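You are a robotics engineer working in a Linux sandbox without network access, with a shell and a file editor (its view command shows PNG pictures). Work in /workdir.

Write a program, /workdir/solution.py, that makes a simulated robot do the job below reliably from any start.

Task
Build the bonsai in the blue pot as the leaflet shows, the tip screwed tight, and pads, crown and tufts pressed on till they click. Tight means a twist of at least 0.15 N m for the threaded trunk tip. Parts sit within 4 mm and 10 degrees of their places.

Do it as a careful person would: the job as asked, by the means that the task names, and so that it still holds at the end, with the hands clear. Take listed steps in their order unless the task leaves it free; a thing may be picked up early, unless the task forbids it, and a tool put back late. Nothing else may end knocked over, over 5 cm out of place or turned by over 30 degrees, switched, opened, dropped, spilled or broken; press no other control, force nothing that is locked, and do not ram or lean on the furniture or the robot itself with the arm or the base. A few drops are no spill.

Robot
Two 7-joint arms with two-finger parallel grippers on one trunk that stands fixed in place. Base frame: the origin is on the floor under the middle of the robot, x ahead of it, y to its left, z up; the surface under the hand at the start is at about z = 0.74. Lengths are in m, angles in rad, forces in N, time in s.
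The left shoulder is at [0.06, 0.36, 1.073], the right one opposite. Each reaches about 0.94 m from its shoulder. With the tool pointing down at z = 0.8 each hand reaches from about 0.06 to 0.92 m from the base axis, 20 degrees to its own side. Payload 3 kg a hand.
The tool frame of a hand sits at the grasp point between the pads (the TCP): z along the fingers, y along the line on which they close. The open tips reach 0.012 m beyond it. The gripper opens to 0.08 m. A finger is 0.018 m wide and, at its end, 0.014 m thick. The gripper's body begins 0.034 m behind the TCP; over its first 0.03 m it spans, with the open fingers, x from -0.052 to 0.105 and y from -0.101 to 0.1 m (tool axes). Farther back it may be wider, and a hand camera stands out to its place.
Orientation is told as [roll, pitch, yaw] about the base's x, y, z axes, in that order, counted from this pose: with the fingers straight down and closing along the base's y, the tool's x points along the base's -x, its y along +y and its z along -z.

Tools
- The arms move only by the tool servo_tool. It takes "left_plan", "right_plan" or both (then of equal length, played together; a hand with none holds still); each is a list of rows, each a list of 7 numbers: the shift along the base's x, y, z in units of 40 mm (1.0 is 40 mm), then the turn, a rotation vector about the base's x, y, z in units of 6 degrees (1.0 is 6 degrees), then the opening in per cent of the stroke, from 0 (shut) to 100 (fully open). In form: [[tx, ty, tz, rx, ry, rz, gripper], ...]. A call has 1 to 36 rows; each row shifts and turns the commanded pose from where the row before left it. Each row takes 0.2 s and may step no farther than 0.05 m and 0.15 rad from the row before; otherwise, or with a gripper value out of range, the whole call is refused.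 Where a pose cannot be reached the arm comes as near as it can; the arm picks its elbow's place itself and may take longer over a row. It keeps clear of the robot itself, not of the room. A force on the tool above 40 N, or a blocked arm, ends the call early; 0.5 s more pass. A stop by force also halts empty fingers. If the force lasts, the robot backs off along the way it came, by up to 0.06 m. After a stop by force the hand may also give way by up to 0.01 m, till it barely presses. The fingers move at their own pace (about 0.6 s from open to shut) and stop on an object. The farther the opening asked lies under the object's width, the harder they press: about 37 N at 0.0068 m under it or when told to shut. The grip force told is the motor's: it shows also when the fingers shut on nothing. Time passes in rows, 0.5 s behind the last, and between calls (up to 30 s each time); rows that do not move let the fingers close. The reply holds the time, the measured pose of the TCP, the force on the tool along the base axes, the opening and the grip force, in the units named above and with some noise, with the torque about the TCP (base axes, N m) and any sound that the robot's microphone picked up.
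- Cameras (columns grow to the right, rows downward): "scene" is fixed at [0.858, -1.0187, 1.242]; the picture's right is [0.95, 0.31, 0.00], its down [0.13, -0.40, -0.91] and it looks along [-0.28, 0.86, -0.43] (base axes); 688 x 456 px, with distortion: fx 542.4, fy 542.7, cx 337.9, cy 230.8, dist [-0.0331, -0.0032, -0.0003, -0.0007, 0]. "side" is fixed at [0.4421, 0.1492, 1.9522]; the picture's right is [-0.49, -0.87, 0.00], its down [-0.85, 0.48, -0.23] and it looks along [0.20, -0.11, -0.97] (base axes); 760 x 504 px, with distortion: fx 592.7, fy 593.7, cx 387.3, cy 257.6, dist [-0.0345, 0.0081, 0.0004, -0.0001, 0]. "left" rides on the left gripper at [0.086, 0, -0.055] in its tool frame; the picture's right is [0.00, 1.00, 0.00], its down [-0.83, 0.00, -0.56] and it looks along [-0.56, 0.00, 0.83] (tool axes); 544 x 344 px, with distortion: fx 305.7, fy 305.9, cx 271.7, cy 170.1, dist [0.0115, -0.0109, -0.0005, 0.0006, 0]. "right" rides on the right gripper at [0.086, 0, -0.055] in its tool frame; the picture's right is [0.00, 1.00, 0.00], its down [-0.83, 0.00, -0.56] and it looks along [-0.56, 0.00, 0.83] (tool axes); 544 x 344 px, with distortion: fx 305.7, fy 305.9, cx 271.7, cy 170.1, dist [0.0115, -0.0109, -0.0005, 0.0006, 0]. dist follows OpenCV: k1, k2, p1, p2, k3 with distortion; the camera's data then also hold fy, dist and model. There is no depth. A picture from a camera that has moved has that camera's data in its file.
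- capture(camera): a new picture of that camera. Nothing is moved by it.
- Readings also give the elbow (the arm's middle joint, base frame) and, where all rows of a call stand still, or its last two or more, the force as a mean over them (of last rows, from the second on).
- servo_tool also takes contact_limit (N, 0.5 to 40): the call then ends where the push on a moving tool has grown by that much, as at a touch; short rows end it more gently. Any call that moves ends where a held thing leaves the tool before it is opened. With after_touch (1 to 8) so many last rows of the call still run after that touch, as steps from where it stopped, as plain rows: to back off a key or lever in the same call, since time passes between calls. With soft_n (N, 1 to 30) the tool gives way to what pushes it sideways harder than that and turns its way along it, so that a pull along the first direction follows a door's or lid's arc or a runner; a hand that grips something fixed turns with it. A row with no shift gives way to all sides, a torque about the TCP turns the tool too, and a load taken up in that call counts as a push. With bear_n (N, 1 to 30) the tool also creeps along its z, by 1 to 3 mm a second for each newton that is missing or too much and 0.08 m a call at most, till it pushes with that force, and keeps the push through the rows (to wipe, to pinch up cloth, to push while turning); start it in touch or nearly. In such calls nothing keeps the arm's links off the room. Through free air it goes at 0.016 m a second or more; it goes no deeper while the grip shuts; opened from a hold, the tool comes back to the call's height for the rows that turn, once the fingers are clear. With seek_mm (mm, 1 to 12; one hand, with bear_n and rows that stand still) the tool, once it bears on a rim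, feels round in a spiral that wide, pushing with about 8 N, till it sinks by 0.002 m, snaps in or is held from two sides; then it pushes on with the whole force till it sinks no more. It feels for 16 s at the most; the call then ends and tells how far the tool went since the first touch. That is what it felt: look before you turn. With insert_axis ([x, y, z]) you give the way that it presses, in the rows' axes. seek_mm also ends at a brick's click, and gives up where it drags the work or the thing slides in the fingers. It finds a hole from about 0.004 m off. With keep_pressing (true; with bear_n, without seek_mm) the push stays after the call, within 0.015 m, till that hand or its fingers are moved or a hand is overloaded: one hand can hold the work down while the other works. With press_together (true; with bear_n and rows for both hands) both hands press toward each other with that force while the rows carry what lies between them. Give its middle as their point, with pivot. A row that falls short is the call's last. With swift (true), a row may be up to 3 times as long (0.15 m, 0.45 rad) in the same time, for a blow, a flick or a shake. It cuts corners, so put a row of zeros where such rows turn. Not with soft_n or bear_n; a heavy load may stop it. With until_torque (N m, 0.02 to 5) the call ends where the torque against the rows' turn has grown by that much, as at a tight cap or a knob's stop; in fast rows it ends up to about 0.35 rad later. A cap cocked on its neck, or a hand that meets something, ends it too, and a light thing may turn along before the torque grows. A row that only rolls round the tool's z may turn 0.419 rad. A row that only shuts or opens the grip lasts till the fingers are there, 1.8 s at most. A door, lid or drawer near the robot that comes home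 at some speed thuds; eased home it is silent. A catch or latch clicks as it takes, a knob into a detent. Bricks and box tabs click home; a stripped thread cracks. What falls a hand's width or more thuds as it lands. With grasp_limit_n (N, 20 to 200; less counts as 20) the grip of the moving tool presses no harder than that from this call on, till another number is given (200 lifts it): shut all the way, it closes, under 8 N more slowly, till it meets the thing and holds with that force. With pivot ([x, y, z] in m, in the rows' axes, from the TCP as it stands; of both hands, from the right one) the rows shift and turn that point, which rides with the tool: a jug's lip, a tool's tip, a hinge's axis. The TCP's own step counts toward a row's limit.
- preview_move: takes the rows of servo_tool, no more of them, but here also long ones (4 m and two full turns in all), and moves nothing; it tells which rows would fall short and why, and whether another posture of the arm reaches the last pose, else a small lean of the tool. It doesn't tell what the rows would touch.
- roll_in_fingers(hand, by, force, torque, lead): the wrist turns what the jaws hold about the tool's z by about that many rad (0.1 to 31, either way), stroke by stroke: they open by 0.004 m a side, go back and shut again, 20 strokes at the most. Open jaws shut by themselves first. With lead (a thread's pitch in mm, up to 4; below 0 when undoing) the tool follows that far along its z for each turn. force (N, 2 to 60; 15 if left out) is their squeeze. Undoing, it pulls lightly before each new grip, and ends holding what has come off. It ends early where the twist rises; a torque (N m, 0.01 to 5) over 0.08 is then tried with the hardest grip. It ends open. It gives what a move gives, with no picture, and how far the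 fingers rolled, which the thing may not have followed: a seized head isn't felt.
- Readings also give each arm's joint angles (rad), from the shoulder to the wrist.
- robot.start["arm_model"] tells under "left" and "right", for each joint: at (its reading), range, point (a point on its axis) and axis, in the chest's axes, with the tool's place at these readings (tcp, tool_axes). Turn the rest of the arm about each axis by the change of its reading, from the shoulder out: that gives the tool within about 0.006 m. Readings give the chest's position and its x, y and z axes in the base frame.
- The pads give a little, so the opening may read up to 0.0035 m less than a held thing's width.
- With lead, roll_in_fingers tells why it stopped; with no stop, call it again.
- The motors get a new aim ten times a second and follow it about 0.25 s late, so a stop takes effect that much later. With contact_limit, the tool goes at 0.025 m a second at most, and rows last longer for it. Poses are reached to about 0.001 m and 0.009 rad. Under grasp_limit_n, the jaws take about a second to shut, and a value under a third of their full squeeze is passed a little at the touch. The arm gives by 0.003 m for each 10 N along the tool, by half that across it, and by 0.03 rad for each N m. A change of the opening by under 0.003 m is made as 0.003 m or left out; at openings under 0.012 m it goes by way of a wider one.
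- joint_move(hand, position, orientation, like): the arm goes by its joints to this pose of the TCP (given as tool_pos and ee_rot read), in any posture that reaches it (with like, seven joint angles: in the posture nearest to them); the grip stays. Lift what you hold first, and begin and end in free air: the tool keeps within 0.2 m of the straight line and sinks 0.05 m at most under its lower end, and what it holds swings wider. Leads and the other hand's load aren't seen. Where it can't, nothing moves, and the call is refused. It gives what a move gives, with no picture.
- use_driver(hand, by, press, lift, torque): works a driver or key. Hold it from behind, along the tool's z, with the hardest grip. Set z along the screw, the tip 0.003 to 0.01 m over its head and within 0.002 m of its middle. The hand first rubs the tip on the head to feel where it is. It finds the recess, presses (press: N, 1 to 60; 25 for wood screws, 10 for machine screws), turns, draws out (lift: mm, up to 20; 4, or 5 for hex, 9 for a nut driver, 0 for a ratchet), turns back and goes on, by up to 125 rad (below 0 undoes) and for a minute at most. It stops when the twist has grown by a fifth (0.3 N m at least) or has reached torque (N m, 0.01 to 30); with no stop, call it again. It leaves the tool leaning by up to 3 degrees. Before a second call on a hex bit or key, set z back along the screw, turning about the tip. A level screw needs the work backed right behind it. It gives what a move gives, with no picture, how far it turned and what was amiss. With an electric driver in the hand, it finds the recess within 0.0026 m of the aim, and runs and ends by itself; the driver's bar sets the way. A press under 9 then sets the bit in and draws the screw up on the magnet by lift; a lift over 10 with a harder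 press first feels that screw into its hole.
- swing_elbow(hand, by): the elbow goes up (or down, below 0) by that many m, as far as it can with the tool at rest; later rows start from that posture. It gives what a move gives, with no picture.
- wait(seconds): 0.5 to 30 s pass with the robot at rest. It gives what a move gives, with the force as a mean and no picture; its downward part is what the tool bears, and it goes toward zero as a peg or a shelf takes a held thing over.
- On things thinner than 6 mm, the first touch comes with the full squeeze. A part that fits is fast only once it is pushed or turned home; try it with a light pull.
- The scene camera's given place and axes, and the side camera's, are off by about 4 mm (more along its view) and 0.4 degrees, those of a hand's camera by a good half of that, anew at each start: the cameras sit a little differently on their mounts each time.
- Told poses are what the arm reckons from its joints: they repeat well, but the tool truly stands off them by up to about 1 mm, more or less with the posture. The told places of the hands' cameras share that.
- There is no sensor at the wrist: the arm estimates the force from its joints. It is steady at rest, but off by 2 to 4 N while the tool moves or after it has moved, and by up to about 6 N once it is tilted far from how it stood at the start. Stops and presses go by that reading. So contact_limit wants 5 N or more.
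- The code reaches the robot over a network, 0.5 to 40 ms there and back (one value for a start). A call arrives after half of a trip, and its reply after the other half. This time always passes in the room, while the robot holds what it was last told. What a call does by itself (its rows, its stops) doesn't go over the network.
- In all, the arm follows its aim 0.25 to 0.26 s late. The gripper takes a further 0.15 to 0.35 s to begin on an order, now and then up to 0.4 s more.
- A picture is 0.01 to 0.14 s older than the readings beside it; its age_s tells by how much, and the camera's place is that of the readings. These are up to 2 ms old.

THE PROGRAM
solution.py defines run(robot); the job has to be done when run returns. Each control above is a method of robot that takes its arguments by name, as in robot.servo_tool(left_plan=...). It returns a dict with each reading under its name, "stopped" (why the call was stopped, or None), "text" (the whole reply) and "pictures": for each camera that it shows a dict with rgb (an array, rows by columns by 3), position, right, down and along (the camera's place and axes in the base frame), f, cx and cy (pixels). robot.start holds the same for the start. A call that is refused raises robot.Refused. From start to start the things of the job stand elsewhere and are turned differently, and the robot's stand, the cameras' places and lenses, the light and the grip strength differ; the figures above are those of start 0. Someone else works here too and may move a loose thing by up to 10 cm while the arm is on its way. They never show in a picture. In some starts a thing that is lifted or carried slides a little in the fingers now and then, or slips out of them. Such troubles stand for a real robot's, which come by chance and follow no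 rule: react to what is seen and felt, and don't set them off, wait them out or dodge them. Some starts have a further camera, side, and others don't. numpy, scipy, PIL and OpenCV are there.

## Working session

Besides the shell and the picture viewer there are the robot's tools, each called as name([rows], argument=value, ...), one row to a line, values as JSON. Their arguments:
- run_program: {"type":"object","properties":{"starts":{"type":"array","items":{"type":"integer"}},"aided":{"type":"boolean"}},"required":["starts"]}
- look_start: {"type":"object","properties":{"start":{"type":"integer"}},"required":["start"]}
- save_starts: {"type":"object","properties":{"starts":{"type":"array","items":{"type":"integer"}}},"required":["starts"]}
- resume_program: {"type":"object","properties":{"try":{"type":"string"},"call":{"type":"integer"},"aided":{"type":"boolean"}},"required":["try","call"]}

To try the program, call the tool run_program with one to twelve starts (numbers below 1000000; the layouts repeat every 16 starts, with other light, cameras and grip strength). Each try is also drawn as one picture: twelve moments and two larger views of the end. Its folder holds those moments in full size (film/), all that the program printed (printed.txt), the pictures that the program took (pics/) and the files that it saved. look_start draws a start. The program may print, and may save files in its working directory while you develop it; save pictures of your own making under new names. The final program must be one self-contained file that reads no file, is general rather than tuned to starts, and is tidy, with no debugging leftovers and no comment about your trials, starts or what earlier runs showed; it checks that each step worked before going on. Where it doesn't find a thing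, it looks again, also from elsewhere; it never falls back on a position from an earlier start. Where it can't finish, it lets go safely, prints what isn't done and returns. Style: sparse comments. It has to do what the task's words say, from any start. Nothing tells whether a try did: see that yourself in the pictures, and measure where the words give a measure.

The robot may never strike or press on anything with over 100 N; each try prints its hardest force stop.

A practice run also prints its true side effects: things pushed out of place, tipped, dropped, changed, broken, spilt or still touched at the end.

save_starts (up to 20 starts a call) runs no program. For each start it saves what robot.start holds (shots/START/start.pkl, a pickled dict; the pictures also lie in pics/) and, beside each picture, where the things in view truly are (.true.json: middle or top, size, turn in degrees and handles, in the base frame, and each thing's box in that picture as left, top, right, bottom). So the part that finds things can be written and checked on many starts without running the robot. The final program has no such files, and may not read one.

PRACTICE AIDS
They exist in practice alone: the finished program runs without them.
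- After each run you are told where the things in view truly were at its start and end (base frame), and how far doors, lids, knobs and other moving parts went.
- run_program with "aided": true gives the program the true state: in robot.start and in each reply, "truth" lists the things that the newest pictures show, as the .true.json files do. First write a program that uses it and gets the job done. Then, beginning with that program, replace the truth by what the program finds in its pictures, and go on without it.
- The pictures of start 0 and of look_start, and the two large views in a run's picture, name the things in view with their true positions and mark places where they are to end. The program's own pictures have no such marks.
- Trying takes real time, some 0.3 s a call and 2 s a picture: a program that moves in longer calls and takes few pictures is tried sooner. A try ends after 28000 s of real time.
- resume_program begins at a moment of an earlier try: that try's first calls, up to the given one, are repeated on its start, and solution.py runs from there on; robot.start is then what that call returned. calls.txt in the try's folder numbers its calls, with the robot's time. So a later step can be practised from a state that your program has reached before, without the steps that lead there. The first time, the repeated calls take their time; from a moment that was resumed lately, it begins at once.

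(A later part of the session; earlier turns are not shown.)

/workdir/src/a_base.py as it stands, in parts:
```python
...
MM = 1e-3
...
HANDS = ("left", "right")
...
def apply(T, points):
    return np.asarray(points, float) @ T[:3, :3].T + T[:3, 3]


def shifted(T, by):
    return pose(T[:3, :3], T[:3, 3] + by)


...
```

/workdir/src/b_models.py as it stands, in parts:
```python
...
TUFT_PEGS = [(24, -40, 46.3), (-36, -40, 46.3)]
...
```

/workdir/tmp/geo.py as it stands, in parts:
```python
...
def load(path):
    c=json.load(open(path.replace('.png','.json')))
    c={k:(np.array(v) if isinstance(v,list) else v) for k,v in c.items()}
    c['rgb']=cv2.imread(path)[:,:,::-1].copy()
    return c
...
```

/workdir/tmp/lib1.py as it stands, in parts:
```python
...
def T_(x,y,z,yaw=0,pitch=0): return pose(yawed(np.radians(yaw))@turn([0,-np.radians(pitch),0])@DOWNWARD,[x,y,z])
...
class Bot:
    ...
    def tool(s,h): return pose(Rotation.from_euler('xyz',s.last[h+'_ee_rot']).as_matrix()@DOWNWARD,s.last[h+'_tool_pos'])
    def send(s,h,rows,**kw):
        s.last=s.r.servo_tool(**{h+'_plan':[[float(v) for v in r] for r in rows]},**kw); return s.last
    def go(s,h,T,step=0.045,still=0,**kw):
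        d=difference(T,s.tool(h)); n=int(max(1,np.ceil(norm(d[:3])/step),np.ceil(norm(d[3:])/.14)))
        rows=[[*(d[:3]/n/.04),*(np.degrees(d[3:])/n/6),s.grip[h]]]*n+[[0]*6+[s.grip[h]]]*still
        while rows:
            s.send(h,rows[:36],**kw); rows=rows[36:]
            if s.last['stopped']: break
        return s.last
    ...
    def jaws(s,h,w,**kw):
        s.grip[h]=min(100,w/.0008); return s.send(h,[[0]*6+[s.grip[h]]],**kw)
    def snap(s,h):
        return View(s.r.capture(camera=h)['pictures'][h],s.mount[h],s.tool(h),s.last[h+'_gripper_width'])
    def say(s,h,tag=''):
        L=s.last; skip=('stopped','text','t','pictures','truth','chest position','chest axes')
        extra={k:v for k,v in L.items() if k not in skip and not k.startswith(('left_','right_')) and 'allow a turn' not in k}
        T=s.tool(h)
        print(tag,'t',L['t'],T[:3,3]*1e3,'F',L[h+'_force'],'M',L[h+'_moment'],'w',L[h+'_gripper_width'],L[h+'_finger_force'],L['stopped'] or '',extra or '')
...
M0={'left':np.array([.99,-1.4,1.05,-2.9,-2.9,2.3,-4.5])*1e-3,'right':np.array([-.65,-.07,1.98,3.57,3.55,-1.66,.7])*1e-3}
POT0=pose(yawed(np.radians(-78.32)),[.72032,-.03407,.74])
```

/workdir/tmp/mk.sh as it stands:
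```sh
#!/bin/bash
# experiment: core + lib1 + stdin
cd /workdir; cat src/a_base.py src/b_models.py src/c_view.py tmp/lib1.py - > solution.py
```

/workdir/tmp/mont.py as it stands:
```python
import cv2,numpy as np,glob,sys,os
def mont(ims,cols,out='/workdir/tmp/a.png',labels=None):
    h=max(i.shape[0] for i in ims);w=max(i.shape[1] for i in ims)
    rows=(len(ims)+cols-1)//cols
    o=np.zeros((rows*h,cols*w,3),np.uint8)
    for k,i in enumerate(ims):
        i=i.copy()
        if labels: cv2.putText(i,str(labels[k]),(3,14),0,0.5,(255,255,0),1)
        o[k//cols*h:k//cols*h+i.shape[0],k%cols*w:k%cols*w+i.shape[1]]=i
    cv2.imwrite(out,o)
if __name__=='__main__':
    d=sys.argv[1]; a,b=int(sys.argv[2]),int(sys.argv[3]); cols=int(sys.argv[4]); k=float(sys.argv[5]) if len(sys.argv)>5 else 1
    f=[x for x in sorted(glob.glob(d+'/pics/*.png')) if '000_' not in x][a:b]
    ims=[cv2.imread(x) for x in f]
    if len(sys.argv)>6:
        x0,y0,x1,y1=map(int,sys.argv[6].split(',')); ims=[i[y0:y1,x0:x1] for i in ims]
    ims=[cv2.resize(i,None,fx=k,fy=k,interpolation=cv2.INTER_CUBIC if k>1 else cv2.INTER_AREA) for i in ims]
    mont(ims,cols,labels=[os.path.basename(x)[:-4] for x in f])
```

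View /workdir/tmp/a.png

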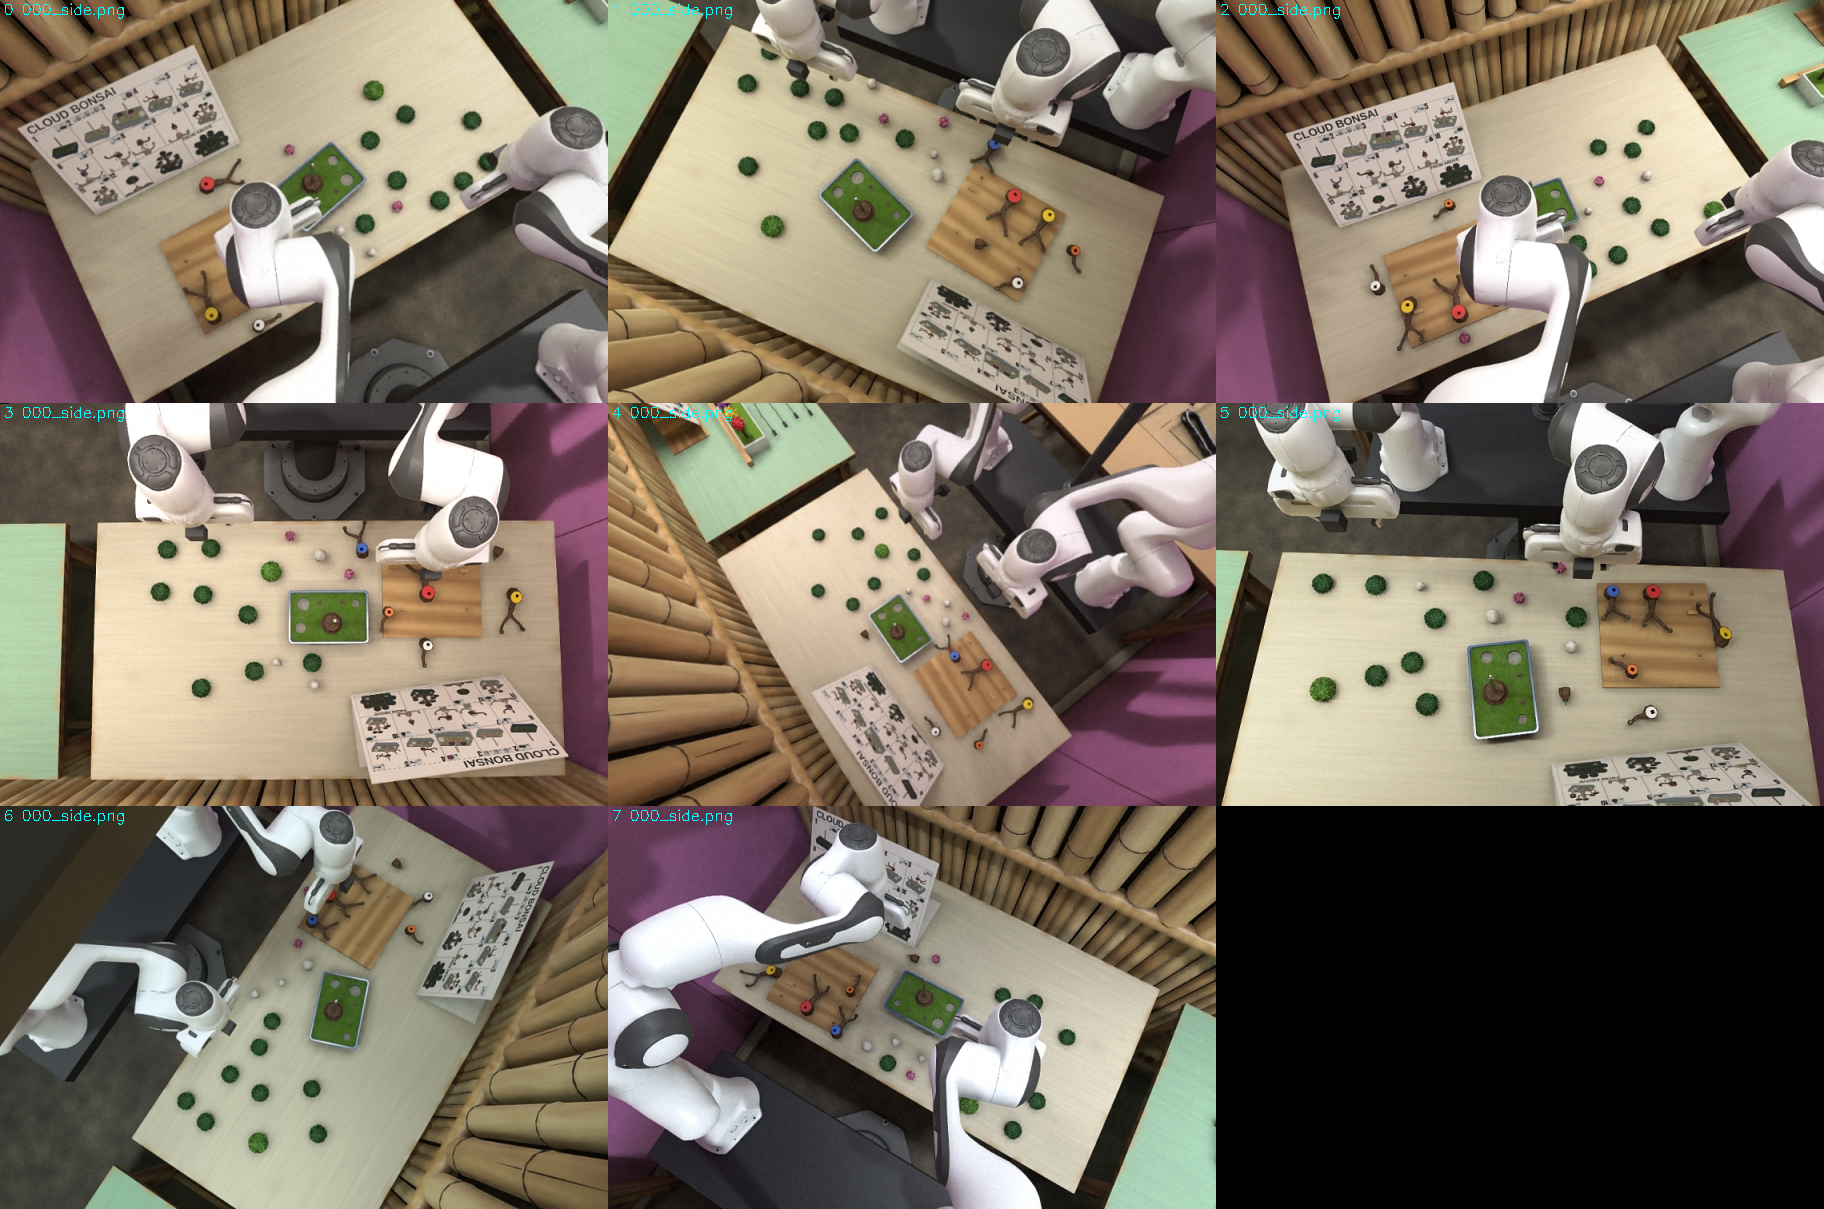

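View /workdir/tmp/b.png

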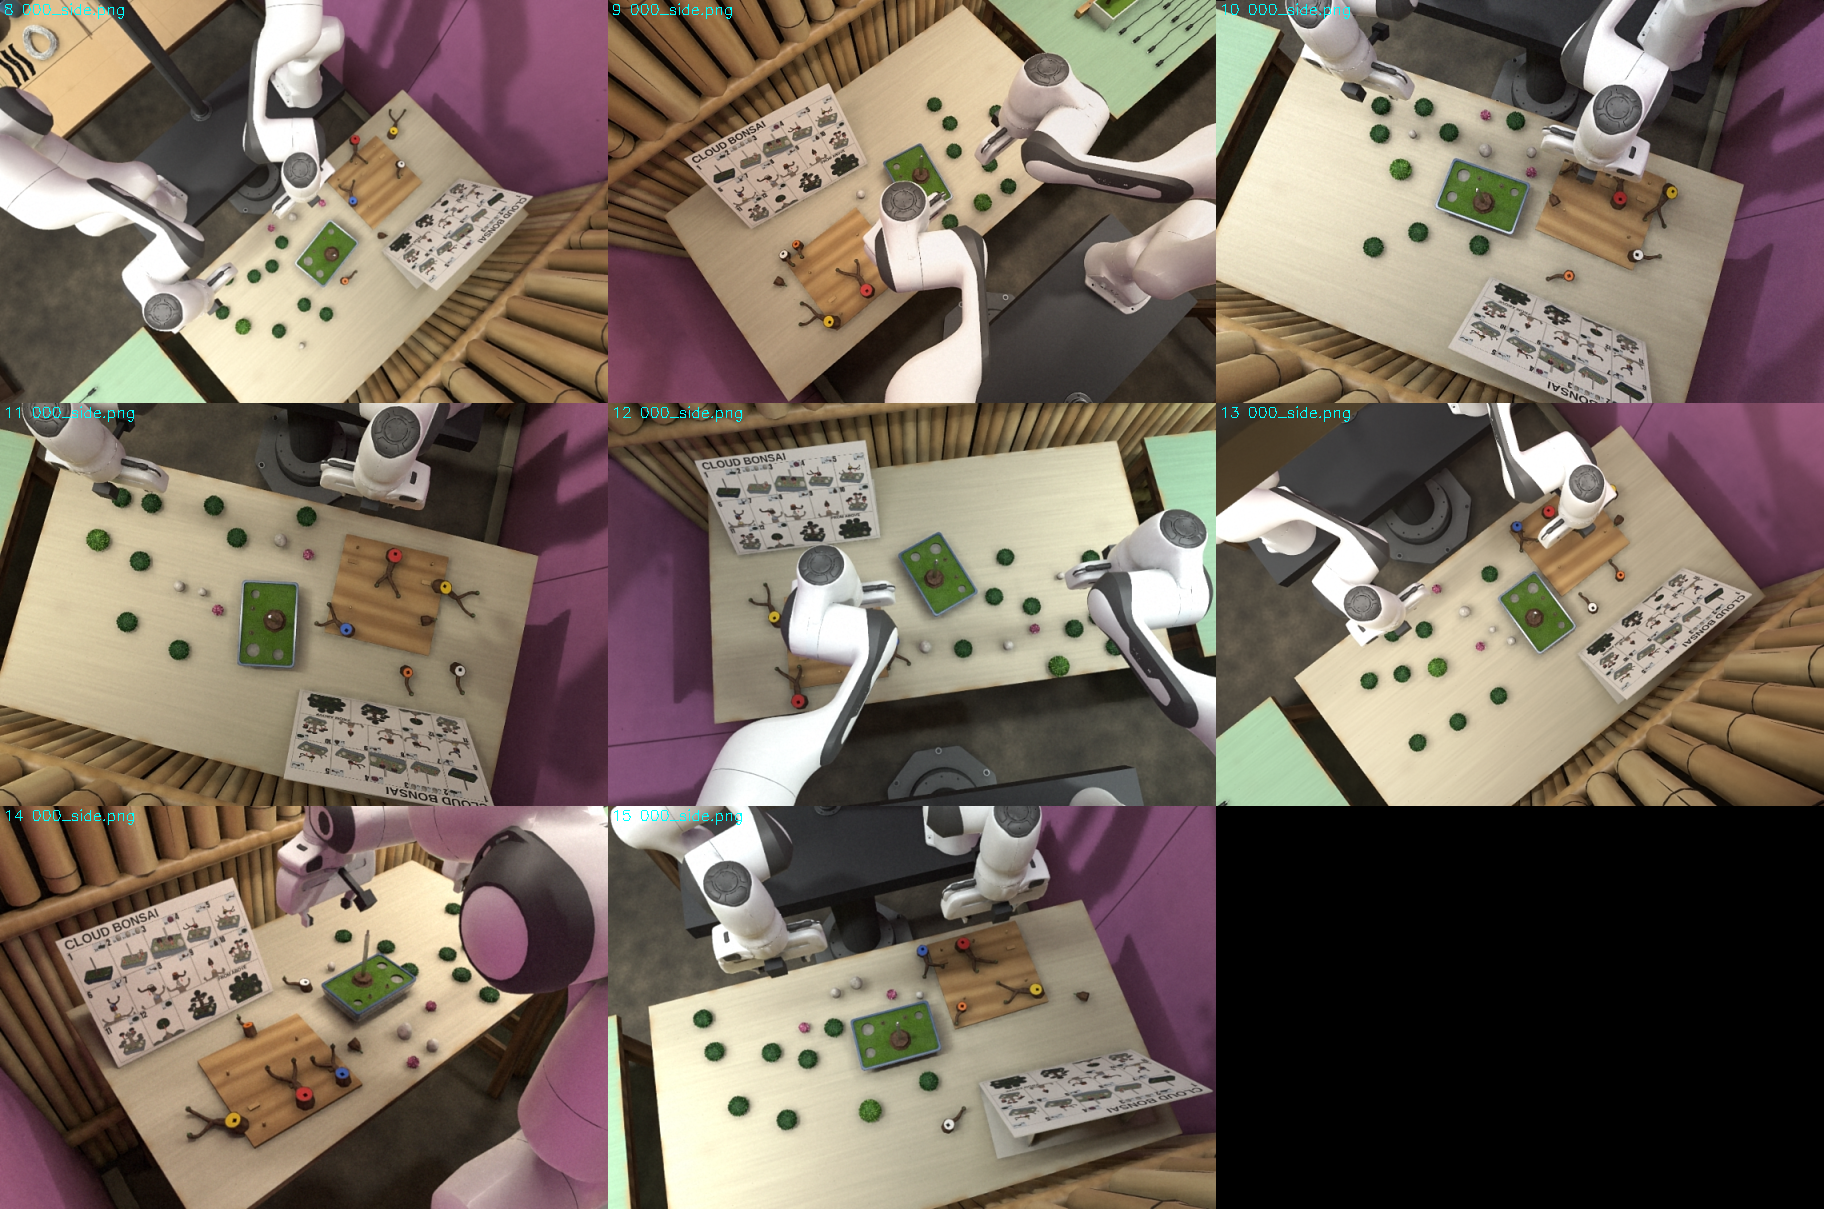

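```bash
cd /workdir; tmp/mk.sh <<'E'
def run(robot):
    b=Bot(robot); b.mount={h:M0[h].copy() for h in HANDS}; h='right'
    b.go('left',T_(.45,.4,1.05))
    yaw=11.68
    # tuft
    b.go(h,T_(.5799,-.19,.83,yaw)); b.jaws(h,.05); b.snap(h)
    b.go(h,T_(.5799,-.19,.7535,yaw),step=.02); b.say(h,'at'); b.snap(h)
    b.jaws(h,0); b.say(h,'shut'); b.snap(h)
    b.go(h,T_(.5799,-.19,.86,yaw)); b.say(h,'up'); b.snap(h)
    peg=apply(POT0,np.array(TUFT_PEGS[0])*MM); print(peg)
    b.go(h,T_(peg[0],peg[1],.86,yaw)); b.snap(h)
    b.go(h,T_(peg[0],peg[1],peg[2]+.0135+.018,yaw),step=.02); b.snap(h); b.say(h,'over')
    for i in range(14):
        b.go(h,T_(peg[0],peg[1],peg[2]+.0135+.011-i*.0012,yaw),still=2); b.say(h,i)
        if b.last[h+'_force'][2]>30 or b.last['stopped']: break
    b.snap(h)
    b.jaws(h,.04); b.say(h,'open'); b.go(h,shifted(b.tool(h),[0,0,.04])); b.snap(h)
    # small rock
    b.go(h,shifted(b.tool(h),[0,0,.06]))
    b.go(h,T_(.597,-.028,.90,yaw)); b.jaws(h,.05); b.snap(h)
    b.go(h,T_(.597,-.028,.83,yaw)); b.snap(h)
    b.go(h,T_(.597,-.028,.762,yaw),step=.02); b.say(h,'at'); b.snap(h)
    b.jaws(h,0); b.say(h,'shut'); b.snap(h)
    b.go(h,T_(.597,-.028,.86,yaw)); b.say(h,'up'); b.snap(h)
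    hol=apply(POT0,np.array([74,28,43.5])*MM)
    b.go(h,T_(.597,-.028,1.0,yaw))
    b.go(h,T_(hol[0],hol[1],1.0,yaw+90)); b.snap(h)
    b.go(h,T_(hol[0],hol[1],hol[2]+.022+.02,yaw+90),step=.02); b.snap(h)
    for i in range(14):
        b.go(h,T_(hol[0],hol[1],hol[2]+.022+.002-i*.0012,yaw+90),still=2); b.say(h,i)
        if b.last[h+'_force'][2]>10 or b.last['stopped']: break
    b.jaws(h,.04); b.say(h,'open'); b.go(h,shifted(b.tool(h),[0,0,.04])); b.snap(h)
    b.go(h,shifted(b.tool(h),[0,0,.14]));
E
```

```text
(no output)
```

run_program(starts=[0])

```text
start 0: the program ran to its end; ended at 52 s after 55 calls; force stops 0; side effects: none; picture: runs/010_start0/film.png
truly, at the start (base frame, m): glazed pot middle [0.72, -0.035, 0.839], turned -78.0 degrees; large rock middle [0.581, 0.051, 0.76], turned -60.0 degrees; medium rock middle [0.597, -0.028, 0.755], turned 109.0 degrees; small rock middle [0.511, -0.069, 0.753], turned -135.0 degrees; thickest trunk section middle [0.868, 0.169, 0.755], turned 86.0 degrees; thick trunk section middle [0.614, 0.353, 0.768], turned -4.0 degrees; medium trunk section middle [0.601, 0.156, 0.768], turned -91.0 degrees; thin trunk section middle [0.489, 0.243, 0.759], turned 76.0 degrees; thinnest trunk section middle [0.703, 0.189, 0.768], turned 4.0 degrees; blossom tuft middle [0.856, -0.023, 0.75], turned 152.0 degrees; blossom tuft middle [0.581, -0.191, 0.75], turned 3.0 degrees; foliage pad middle [0.683, -0.497, 0.75], turned 6.0 degrees; foliage pad middle [0.539, -0.296, 0.75], turned 144.0 degrees; foliage pad middle [0.563, -0.467, 0.75], turned 43.0 degrees; foliage pad middle [0.583, -0.094, 0.75], turned 0.0 degrees; foliage pad middle [0.788, -0.349, 0.75], turned 141.0 degrees
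truly, at the end (base frame, m): glazed pot middle [0.72, -0.035, 0.839], turned -78.0 degrees; large rock middle [0.581, 0.051, 0.76], turned -60.0 degrees; medium rock middle [0.764, -0.105, 0.795], turned -160.0 degrees; small rock middle [0.511, -0.069, 0.753], turned -135.0 degrees; thickest trunk section middle [0.868, 0.169, 0.755], turned 86.0 degrees; thick trunk section middle [0.614, 0.353, 0.768], turned -4.0 degrees; medium trunk section middle [0.601, 0.156, 0.768], turned -91.0 degrees; thin trunk section middle [0.489, 0.243, 0.759], turned 76.0 degrees; thinnest trunk section middle [0.703, 0.189, 0.768], turned 4.0 degrees; blossom tuft middle [0.856, -0.023, 0.75], turned 152.0 degrees; blossom tuft middle [0.686, -0.067, 0.797], turned 0.0 degrees; foliage pad middle [0.683, -0.497, 0.75], turned 6.0 degrees; foliage pad middle [0.539, -0.296, 0.75], turned 144.0 degrees; foliage pad middle [0.563, -0.467, 0.75], turned 43.0 degrees; foliage pad middle [0.583, -0.094, 0.75], turned 0.0 degrees; foliage pad middle [0.788, -0.349, 0.75], turned 141.0 degrees
at t 7.2 [ 579.5 -190.   754.1] F [-0.1, -2.2, -1.2] M [0.23, -0.1, -0.03] w 0.0499 0.1  
shut t 8.4 [ 579.1 -190.4  753.6] F [-0.1, -1.9, -1.1] M [0.23, -0.07, -0.03] w 0.0259 37.2  
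up t 9.6 [ 580.7 -189.6  860.7] F [0.6, -0.9, -0.3] M [0.15, 0.05, -0.08] w 0.0259 37.5  
[ 0.69 -0.07  0.79]
over t 12.2 [685.8 -65.8 817.3] F [0.4, -1.9, 1.7] M [0.24, 0.13, -0.11] w 0.0259 36.7  
0 t 13.4 [685.9 -65.7 810.5] F [1.7, -2.1, 0.5] M [0.23, 0.19, 0.0] w 0.0259 36.6  
1 t 14.5 [685.8 -65.6 809.5] F [1.8, -2.1, 0.7] M [0.21, 0.21, 0.02] w 0.0259 37.2  
2 t 15.7 [686.  -66.6 808.6] F [2.1, -1.9, 0.7] M [0.21, 0.24, 0.04] w 0.0259 37.3  
3 t 16.8 [686.1 -65.7 807.5] F [-0.4, -3.6, 1.6] M [0.17, 0.26, -0.02] w 0.0259 37.0  
4 t 17.9 [686.1 -65.8 807.5] F [0.3, -3.1, 4.0] M [0.2, 0.24, -0.02] w 0.0259 37.4  
5 t 19.1 [686.1 -65.8 807.4] F [-1.5, -3.8, 8.0] M [0.17, 0.28, -0.02] w 0.0259 36.9  
6 t 20.2 [686.1 -65.8 807.4] F [-4.8, -7.0, 15.6] M [0.11, 0.32, -0.02] w 0.0259 37.1  
7 t 21.3 [686.5 -65.4 806.9] F [-6.8, -8.4, 22.9] M [0.07, 0.32, -0.01] w 0.0259 36.9  
8 t 22.5 [688.1 -65.5 804.6] F [-5.5, -8.4, 29.1] M [0.07, 0.25, -0.01] w 0.0259 37.0  
9 t 23.6 [688.4 -65.3 803.6] F [0.6, -8.5, 32.5] M [0.1, 0.3, 0.0] w 0.0262 36.7  
open t 25.3 [688.9 -65.5 802.6] F [2.1, -1.1, -0.2] M [0.1, 0.16, -0.08] w 0.04 0.1  
at t 31.8 [596.6 -28.6 761.3] F [1.1, -1.9, 1.3] M [0.15, 0.11, -0.1] w 0.0499 0.1  
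shut t 33.7 [596.6 -28.6 761.3] F [1.3, -1.9, 1.1] M [0.12, 0.12, -0.11] w 0.0259 36.9  
up t 34.9 [595.9 -27.9 859.2] F [1.1, -0.9, -1.8] M [0.13, 0.19, -0.14] w 0.0259 36.7  
0 t 42.8 [ 762.6 -100.5  806.8] F [0.3, -0.1, 0.6] M [0.05, -0.1, -0.14] w 0.0259 36.8  
1 t 44.0 [ 763.  -101.2  806.5] F [-0.2, -0.3, -0.2] M [0.02, -0.11, -0.03] w 0.0259 37.3  
2 t 45.1 [ 763.  -101.2  805.5] F [0.6, -0.6, -0.1] M [0.06, -0.03, 0.01] w 0.0259 37.1  
3 t 46.2 [ 762.5 -100.7  805.2] F [0.5, -0.4, 2.7] M [0.1, 0.12, 0.02] w 0.0259 36.9  
4 t 47.4 [ 762.9 -100.5  805.3] F [-0.6, -1.7, 7.3] M [0.13, 0.12, -0.01] w 0.0259 38.0  
5 t 48.5 [ 763.1 -102.2  803.6] F [-1.5, -3.6, 10.5] M [-0.06, -0.01, -0.02] w 0.0259 37.1  
open t 50.3 [ 763.  -102.5  803.6] F [-0.2, -0.4, 0.7] M [-0.12, -0.12, -0.04] w 0.04 0.1
```

```bash
cd /workdir; python3 tmp/mont.py runs/010_start0 0 18 4 0.85; grep -i -E "heard|click" runs/010_start0/*.txt | head
```

```text
(no output)
```

View /workdir/tmp/a.png

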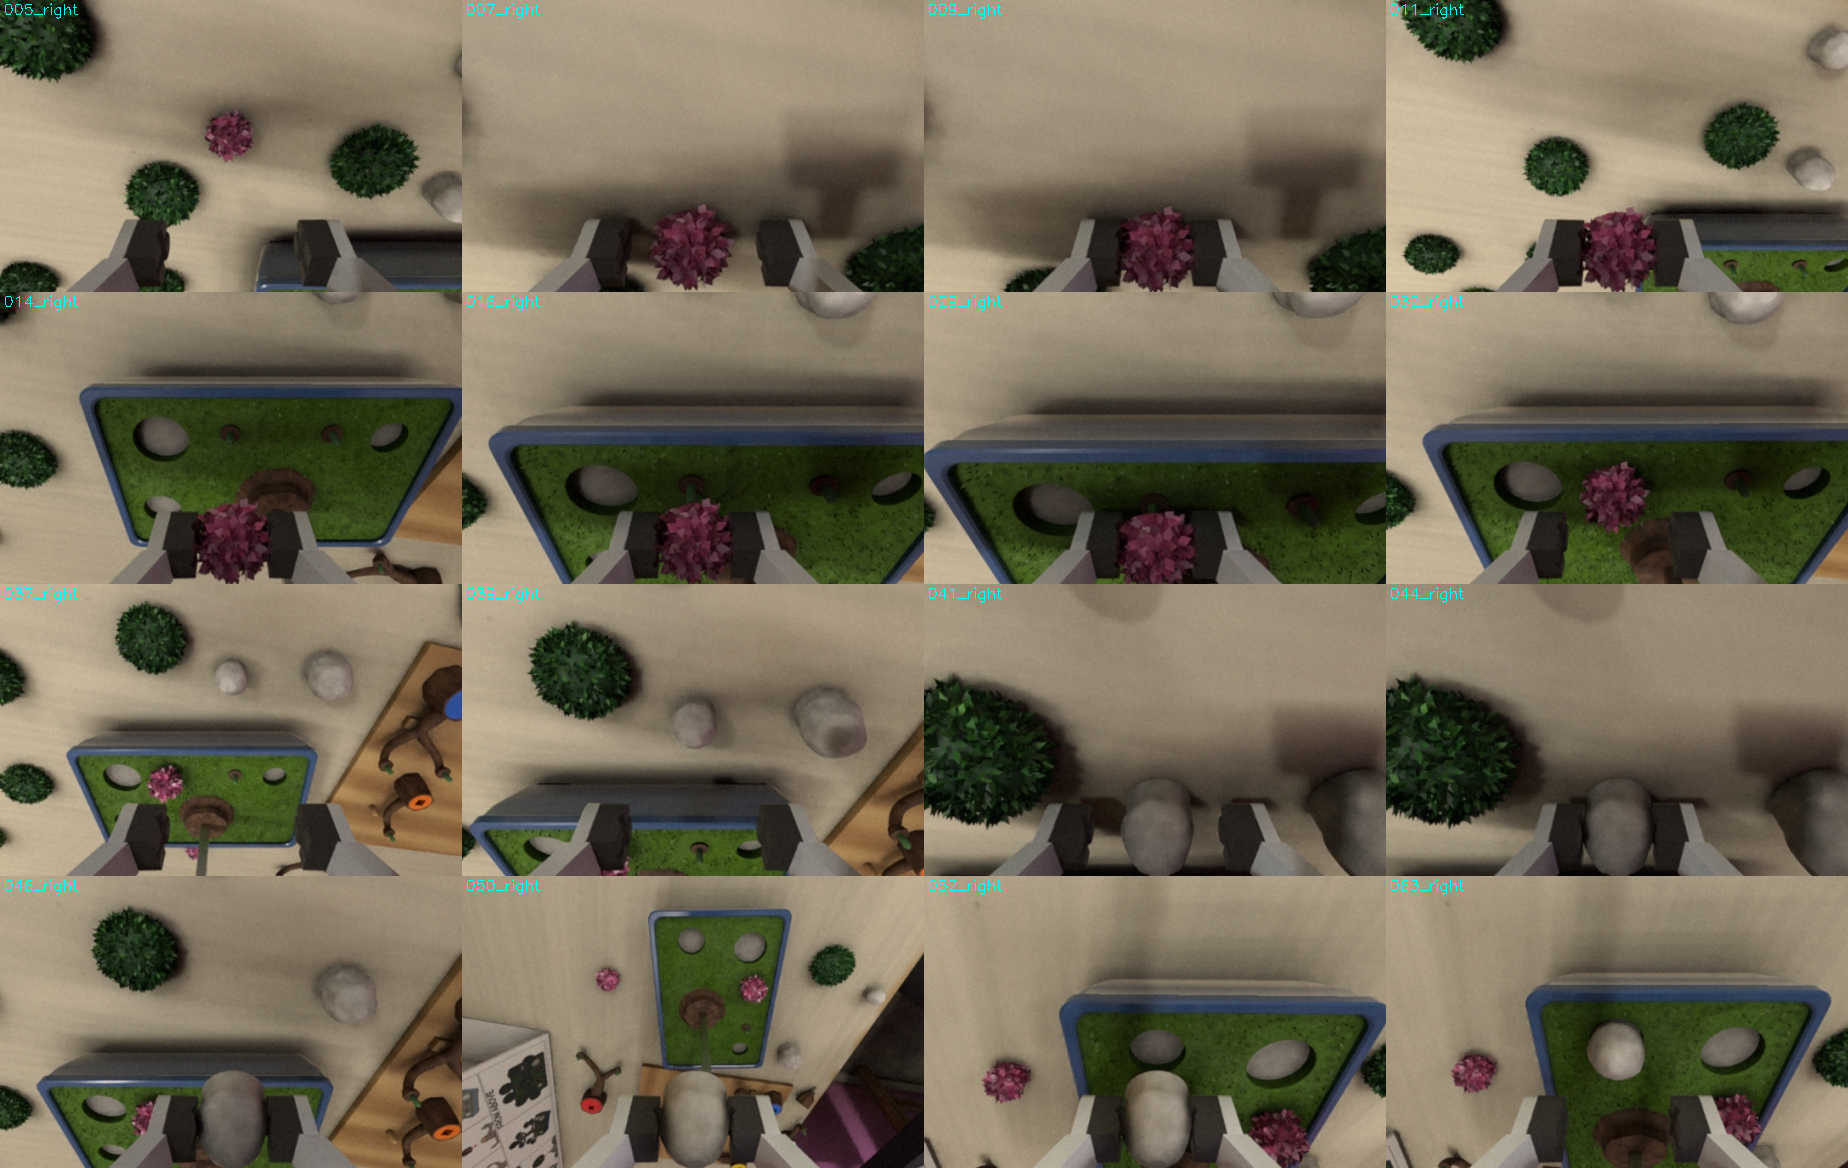

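```bash
cd /workdir; sed -n 28,36p runs/010_start0/calls.txt | cut -c1-200; tmp/mk.sh <<'E'
def run(robot):
    b=Bot(robot); b.mount={h:M0[h].copy() for h in HANDS}; h='right'
    yaw=11.68
    peg=apply(POT0,np.array(TUFT_PEGS[0])*MM)
    b.jaws(h,0)
    b.go(h,T_(peg[0],peg[1],peg[2]+.02+.012+.006,yaw),step=.02); b.snap(h); b.say(h,'over')
    for i in range(16):
        b.send(h,[[0,0,-1/40,0,0,0,0]]+[[0]*7]*2); b.say(h,i)
        if b.last[h+'_force'][2]>25 or b.last['stopped']: break
    b.snap(h); print(b.last['text'])
    b.go(h,shifted(b.tool(h),[0,0,.04])); b.jaws(h,.05); b.snap(h)
    b.go(h,T_(peg[0],peg[1],peg[2]+.0135,yaw),step=.02); b.jaws(h,0); b.say(h,'grip')
    for i in range(4):
        b.send(h,[[0,0,1/40,0,0,0,0]]+[[0]*7]*2); b.say(h,i)
    b.snap(h)
    b.jaws(h,.05);b.go(h,shifted(b.tool(h),[0,0,.04])); b.snap(h)
E
```

```text
28 26.2 s capture
29 27.1 s servo_tool
30 28.3 s servo_tool
31 29.4 s servo_tool
32 29.5 s capture
33 30.4 s servo_tool
34 30.5 s capture
35 31.8 s servo_tool
36 31.9 s capture
```

resume_program(try="010_start0", call=31)

```text
start 0: the program ran to its end; ended at 65 s after 33 calls; force stops 0; side effects: none; picture: runs/011_start0/film.png
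truly, at the start (base frame, m): glazed pot middle [0.72, -0.035, 0.839], turned -78.0 degrees; large rock middle [0.581, 0.051, 0.76], turned -60.0 degrees; medium rock middle [0.597, -0.028, 0.755], turned 109.0 degrees; small rock middle [0.511, -0.069, 0.753], turned -135.0 degrees; thickest trunk section middle [0.868, 0.169, 0.755], turned 86.0 degrees; thick trunk section middle [0.614, 0.353, 0.768], turned -4.0 degrees; medium trunk section middle [0.601, 0.156, 0.768], turned -91.0 degrees; thin trunk section middle [0.489, 0.243, 0.759], turned 76.0 degrees; thinnest trunk section middle [0.703, 0.189, 0.768], turned 4.0 degrees; blossom tuft middle [0.856, -0.023, 0.75], turned 152.0 degrees; blossom tuft middle [0.581, -0.191, 0.75], turned 3.0 degrees; foliage pad middle [0.683, -0.497, 0.75], turned 6.0 degrees; foliage pad middle [0.539, -0.296, 0.75], turned 144.0 degrees; foliage pad middle [0.563, -0.467, 0.75], turned 43.0 degrees; foliage pad middle [0.583, -0.094, 0.75], turned 0.0 degrees; foliage pad middle [0.788, -0.349, 0.75], turned 141.0 degrees
truly, at the end (base frame, m): glazed pot middle [0.72, -0.035, 0.839], turned -79.0 degrees; large rock middle [0.581, 0.051, 0.76], turned -60.0 degrees; medium rock middle [0.597, -0.028, 0.755], turned 109.0 degrees; small rock middle [0.511, -0.069, 0.753], turned -135.0 degrees; thickest trunk section middle [0.868, 0.169, 0.755], turned 86.0 degrees; thick trunk section middle [0.614, 0.353, 0.768], turned -4.0 degrees; medium trunk section middle [0.601, 0.156, 0.768], turned -91.0 degrees; thin trunk section middle [0.489, 0.243, 0.759], turned 76.0 degrees; thinnest trunk section middle [0.703, 0.189, 0.768], turned 4.0 degrees; blossom tuft middle [0.856, -0.023, 0.75], turned 152.0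 degrees; blossom tuft middle [0.686, -0.066, 0.796], turned 0.0 degrees; foliage pad middle [0.683, -0.497, 0.75], turned 6.0 degrees; foliage pad middle [0.539, -0.296, 0.75], turned 144.0 degrees; foliage pad middle [0.563, -0.467, 0.75], turned 43.0 degrees; foliage pad middle [0.583, -0.094, 0.75], turned 0.0 degrees; foliage pad middle [0.788, -0.349, 0.75], turned 141.0 degrees
 w 0.0 28.6  
2 t 36.2 [686.1 -66.  821.2] F [1.7, -1.3, -0.1] M [0.03, 0.21, -0.02] w 0.0 28.9  
3 t 37.3 [686.1 -65.7 820.1] F [1.5, -1.3, -0.1] M [0.08, 0.14, -0.02] w 0.0 28.3  
4 t 38.5 [686.  -65.6 819.7] F [1.8, -1.2, 0.8] M [0.11, 0.18, -0.05] w 0.0 28.3  
5 t 39.6 [686.  -65.6 819.6] F [1.3, -1.3, 2.8] M [0.1, 0.15, -0.03] w 0.0 28.8  
6 t 40.7 [686.2 -65.5 819.6] F [0.8, -1.4, 4.4] M [0.07, 0.18, -0.04] w 0.0 28.4  
7 t 41.9 [686.2 -65.5 819.5] F [-0.4, -2.1, 6.1] M [0.08, 0.19, -0.04] w 0.0 29.2  
8 t 43.0 [686.3 -65.4 819.5] F [-1.3, -2.8, 8.0] M [0.1, 0.19, -0.04] w 0.0 28.8  
9 t 44.1 [686.4 -65.4 819.4] F [-2.2, -3.0, 9.8] M [0.07, 0.17, -0.04] w 0.0 28.7  
10 t 45.3 [686.2 -65.4 819.4] F [-0.6, -2.4, 11.0] M [0.08, 0.16, -0.04] w 0.0 28.8  
11 t 46.4 [686.7 -65.3 819. ] F [-2.2, -2.9, 12.9] M [0.05, 0.22, -0.04] w 0.0 28.9  
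12 t 47.6 [686.5 -65.4 818.4] F [-1.6, -2.5, 13.3] M [0.04, 0.21, -0.06] w 0.0 28.3  {'heard': 'snap'}
13 t 48.7 [686.6 -65.2 818.4] F [-1.6, -2.4, 14.8] M [0.04, 0.18, -0.06] w 0.0 29.0  
14 t 49.8 [686.6 -65.  818.4] F [-2.7, -1.3, 16.1] M [0.04, 0.22, -0.06] w 0.0 28.6  
15 t 51.0 [686.8 -64.7 818.3] F [-3.4, -1.6, 17.9] M [0.06, 0.22, -0.07] w 0.0 29.1  
t: 51.0
left_tool_pos: [0.4505, 0.3996, 1.0503]
left_ee_rot: [0.0, -0.002, 0.0]
left_force: [0.6, 0.4, 0.2]
left_mean force: [0.5, 0.39, 0.18]
left_moment: [0.12, 0.02, -0.16]
left_gripper_width: 0.08
left_finger_force: 0.0
left_joint angles: [0.066, -0.457, -0.161, 2.588, -0.084, 1.005, -0.033]
left_elbow: [-0.006, 0.378, 1.3921]
right_tool_pos: [0.6868, -0.0647, 0.8183]
right_ee_rot: [-0.002, -0.003, 0.206]
right_force: [-3.4, -1.6, 17.9]
right_mean force: [-3.86, -1.89, 18.33]
right_moment: [0.06, 0.22, -0.07]
right_gripper_width: 0.0
right_finger_force: 29.1
right_joint angles: [0.321, 0.771, 0.14, 1.607, -0.141, 0.77, 0.318]
right_elbow: [0.321, -0.261, 1.2431]
right joints allow a turn about the tool's z of: [2.269, -4.363]
chest position: [-0.0005, 0.0, 1.073]
chest axes: [[1.0, 0.0, 0.0005], [0.0, 1.0, 0.0], [-0.0005, 0.0, 1.0]]
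grip t 56.1 [686.2 -66.5 799.8] F [-0.5, -4.2, 1.1] M [0.08, -0.09, 0.01] w 0.0256 36.6  
0 t 58.0 [686.2 -66.5 799.8] F [0.3, -1.6, -1.5] M [0.11, -0.09, 0.0] w 0.0256 36.8  
1 t 59.1 [686.3 -66.4 800. ] F [0.1, -1.0, -5.0] M [0.07, -0.11, 0.0] w 0.0256 37.1  
2 t 60.2 [686.4 -66.3 800.1] F [0.3, -0.9, -7.8] M [0.06, -0.09, -0.01] w 0.0256 36.9  
3 t 61.4 [686.1 -65.9 800.9] F [0.3, -3.2, -8.6] M [0.29, 0.03, -0.11] w 0.0256 37.2
```

```bash
cd /workdir
python3 - <<'E'
import pickle,numpy as np
for s in (0,1,5,9):
    d=pickle.load(open(f'shots/{s}/start.pkl','rb'))
    print(s,d['chest position'],d['chest axes'],d['left_tool_pos'],d['left_joint angles'],d['right_tool_pos'],d['right_joint angles'])
d=pickle.load(open('shots/0/start.pkl','rb'))
print(d.keys()); import pprint; pprint.pprint(d['arm_model'],width=200)
E
python3 tmp/mont.py runs/006_start0 0 8 3 1
```

```text
0 [-0.0, 0.0, 1.073] [[1.0, -0.0002, 0.0], [0.0002, 1.0, 0.0], [0.0, 0.0, 1.0]] [0.6139, 0.1354, 1.0376] [0.307, 0.178, 0.082, 1.93, -0.017, 1.033, 0.396] [0.4852, -0.2991, 1.061] [0.056, -0.346, 0.082, 2.464, 0.033, 1.021, 0.115]
1 [-0.0, -0.0001, 1.0731] [[1.0, 0.0, 0.0], [0.0, 1.0, 0.0], [0.0, 0.0, 1.0]] [0.4089, 0.0386, 1.0885] [0.618, -0.234, 0.119, 2.283, 0.031, 1.091, 0.719] [0.4172, -0.3757, 1.0319] [-0.098, -0.552, 0.052, 2.716, 0.033, 0.977, -0.07]
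5 [0.0001, -0.0001, 1.073] [[1.0, 0.0, 0.0], [0.0, 1.0, 0.0], [0.0, 0.0, 1.0]] [0.4808, 0.0644, 1.0427] [0.489, -0.068, 0.122, 2.225, 0.01, 0.984, 0.606] [0.4301, -0.3559, 1.0865] [0.019, -0.567, -0.007, 2.581, -0.005, 1.127, 0.014]
9 [-0.0001, -0.0001, 1.0731] [[1.0, 0.0, 0.0], [0.0, 1.0, 0.0], [0.0, 0.0, 1.0]] [0.4777, 0.082, 1.0478] [0.475, -0.112, 0.11, 2.26, 0.014, 0.991, 0.574] [0.492, -0.2324, 1.0842] [0.117, -0.305, 0.159, 2.361, 0.054, 1.082, 0.244]
dict_keys(['stopped', 'text', 't', 'left_tool_pos', 'left_ee_rot', 'left_force', 'left_moment', 'left_gripper_width', 'left_finger_force', 'left_joint angles', 'left_elbow', 'right_tool_pos', 'right_ee_rot', 'right_force', 'right_moment', 'right_gripper_width', 'right_finger_force', 'right_joint angles', 'right_elbow', 'chest position', 'chest axes', 'pictures', 'arm_model'])
{'left': {'at': [0.30683, 0.17785, 0.08238, 1.92964, -0.0171, 1.03341, 0.39671],
          'axis': [[0.0, 0.0, -1.0], [0.302, 0.9533, 0.0], [-0.1686, 0.0534, -0.9842], [0.3781, 0.9257, -0.0145], [-0.7931, 0.332, 0.5106], [0.3862, 0.9224, 0.0002], [-0.0014, 0.0004, 1.0]],
          'point': [[0.06, 0.36, 0.0], [0.06, 0.36, 0.0], [0.1133, 0.3431, 0.311], [0.1884, 0.3122, 0.2965], [0.5323, 0.1698, 0.1713], [0.5323, 0.1698, 0.1713], [0.6137, 0.1357, 0.0645]],
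          'range': [[-2.86234, 2.86234], [-1.72788, 1.72788], [-2.86234, 2.86234], [0.10472, 3.03687], [-2.86234, 2.86234], [-0.57596, 3.12414], [-3.64774, 2.07694]],
          'slides': [False, False, False, False, False, False, False],
          'tcp': [0.6138, 0.1357, -0.0355],
          'tool_axes': [[-1.0, -0.0001, -0.0014], [-0.0001, 1.0, -0.0004], [0.0014, -0.0004, -1.0]]},
 'right': {'at': [0.05568, -0.34523, 0.08203, 2.46458, 0.03246, 1.02137, 0.11589],
           'axis': [[0.0, 0.0, 1.0], [-0.0557, 0.9984, 0.0], [-0.3379, -0.0189, 0.941], [-0.1325, 0.9908, -0.0277], [0.8471, 0.0987, -0.5222], [-0.1157, 0.9933, 0.0], [0.0001, 0.0, -1.0]],
           'point': [[0.06, -0.36, 0.0], [0.06, -0.36, 0.0], [-0.0468, -0.366, 0.2974], [0.0301, -0.3549, 0.3252], [0.3979, -0.3094, 0.195], [0.3979, -0.3094, 0.195], [0.4853, -0.2992, 0.088]],
           'range': [[-2.86234, 2.86234], [-1.72788, 1.72788], [-2.86234, 2.86234], [0.10472, 3.03687], [-2.86234, 2.86234], [-0.57596, 3.12414], [-3.64774, 2.07694]],
           'slides': [False, False, False, False, False, False, False],
           'tcp': [0.4853, -0.2992, -0.012],
           'tool_axes': [[-1.0, 0.0, -0.0001], [0.0, 1.0, 0.0], [0.0001, 0.0, -1.0]]}}
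```

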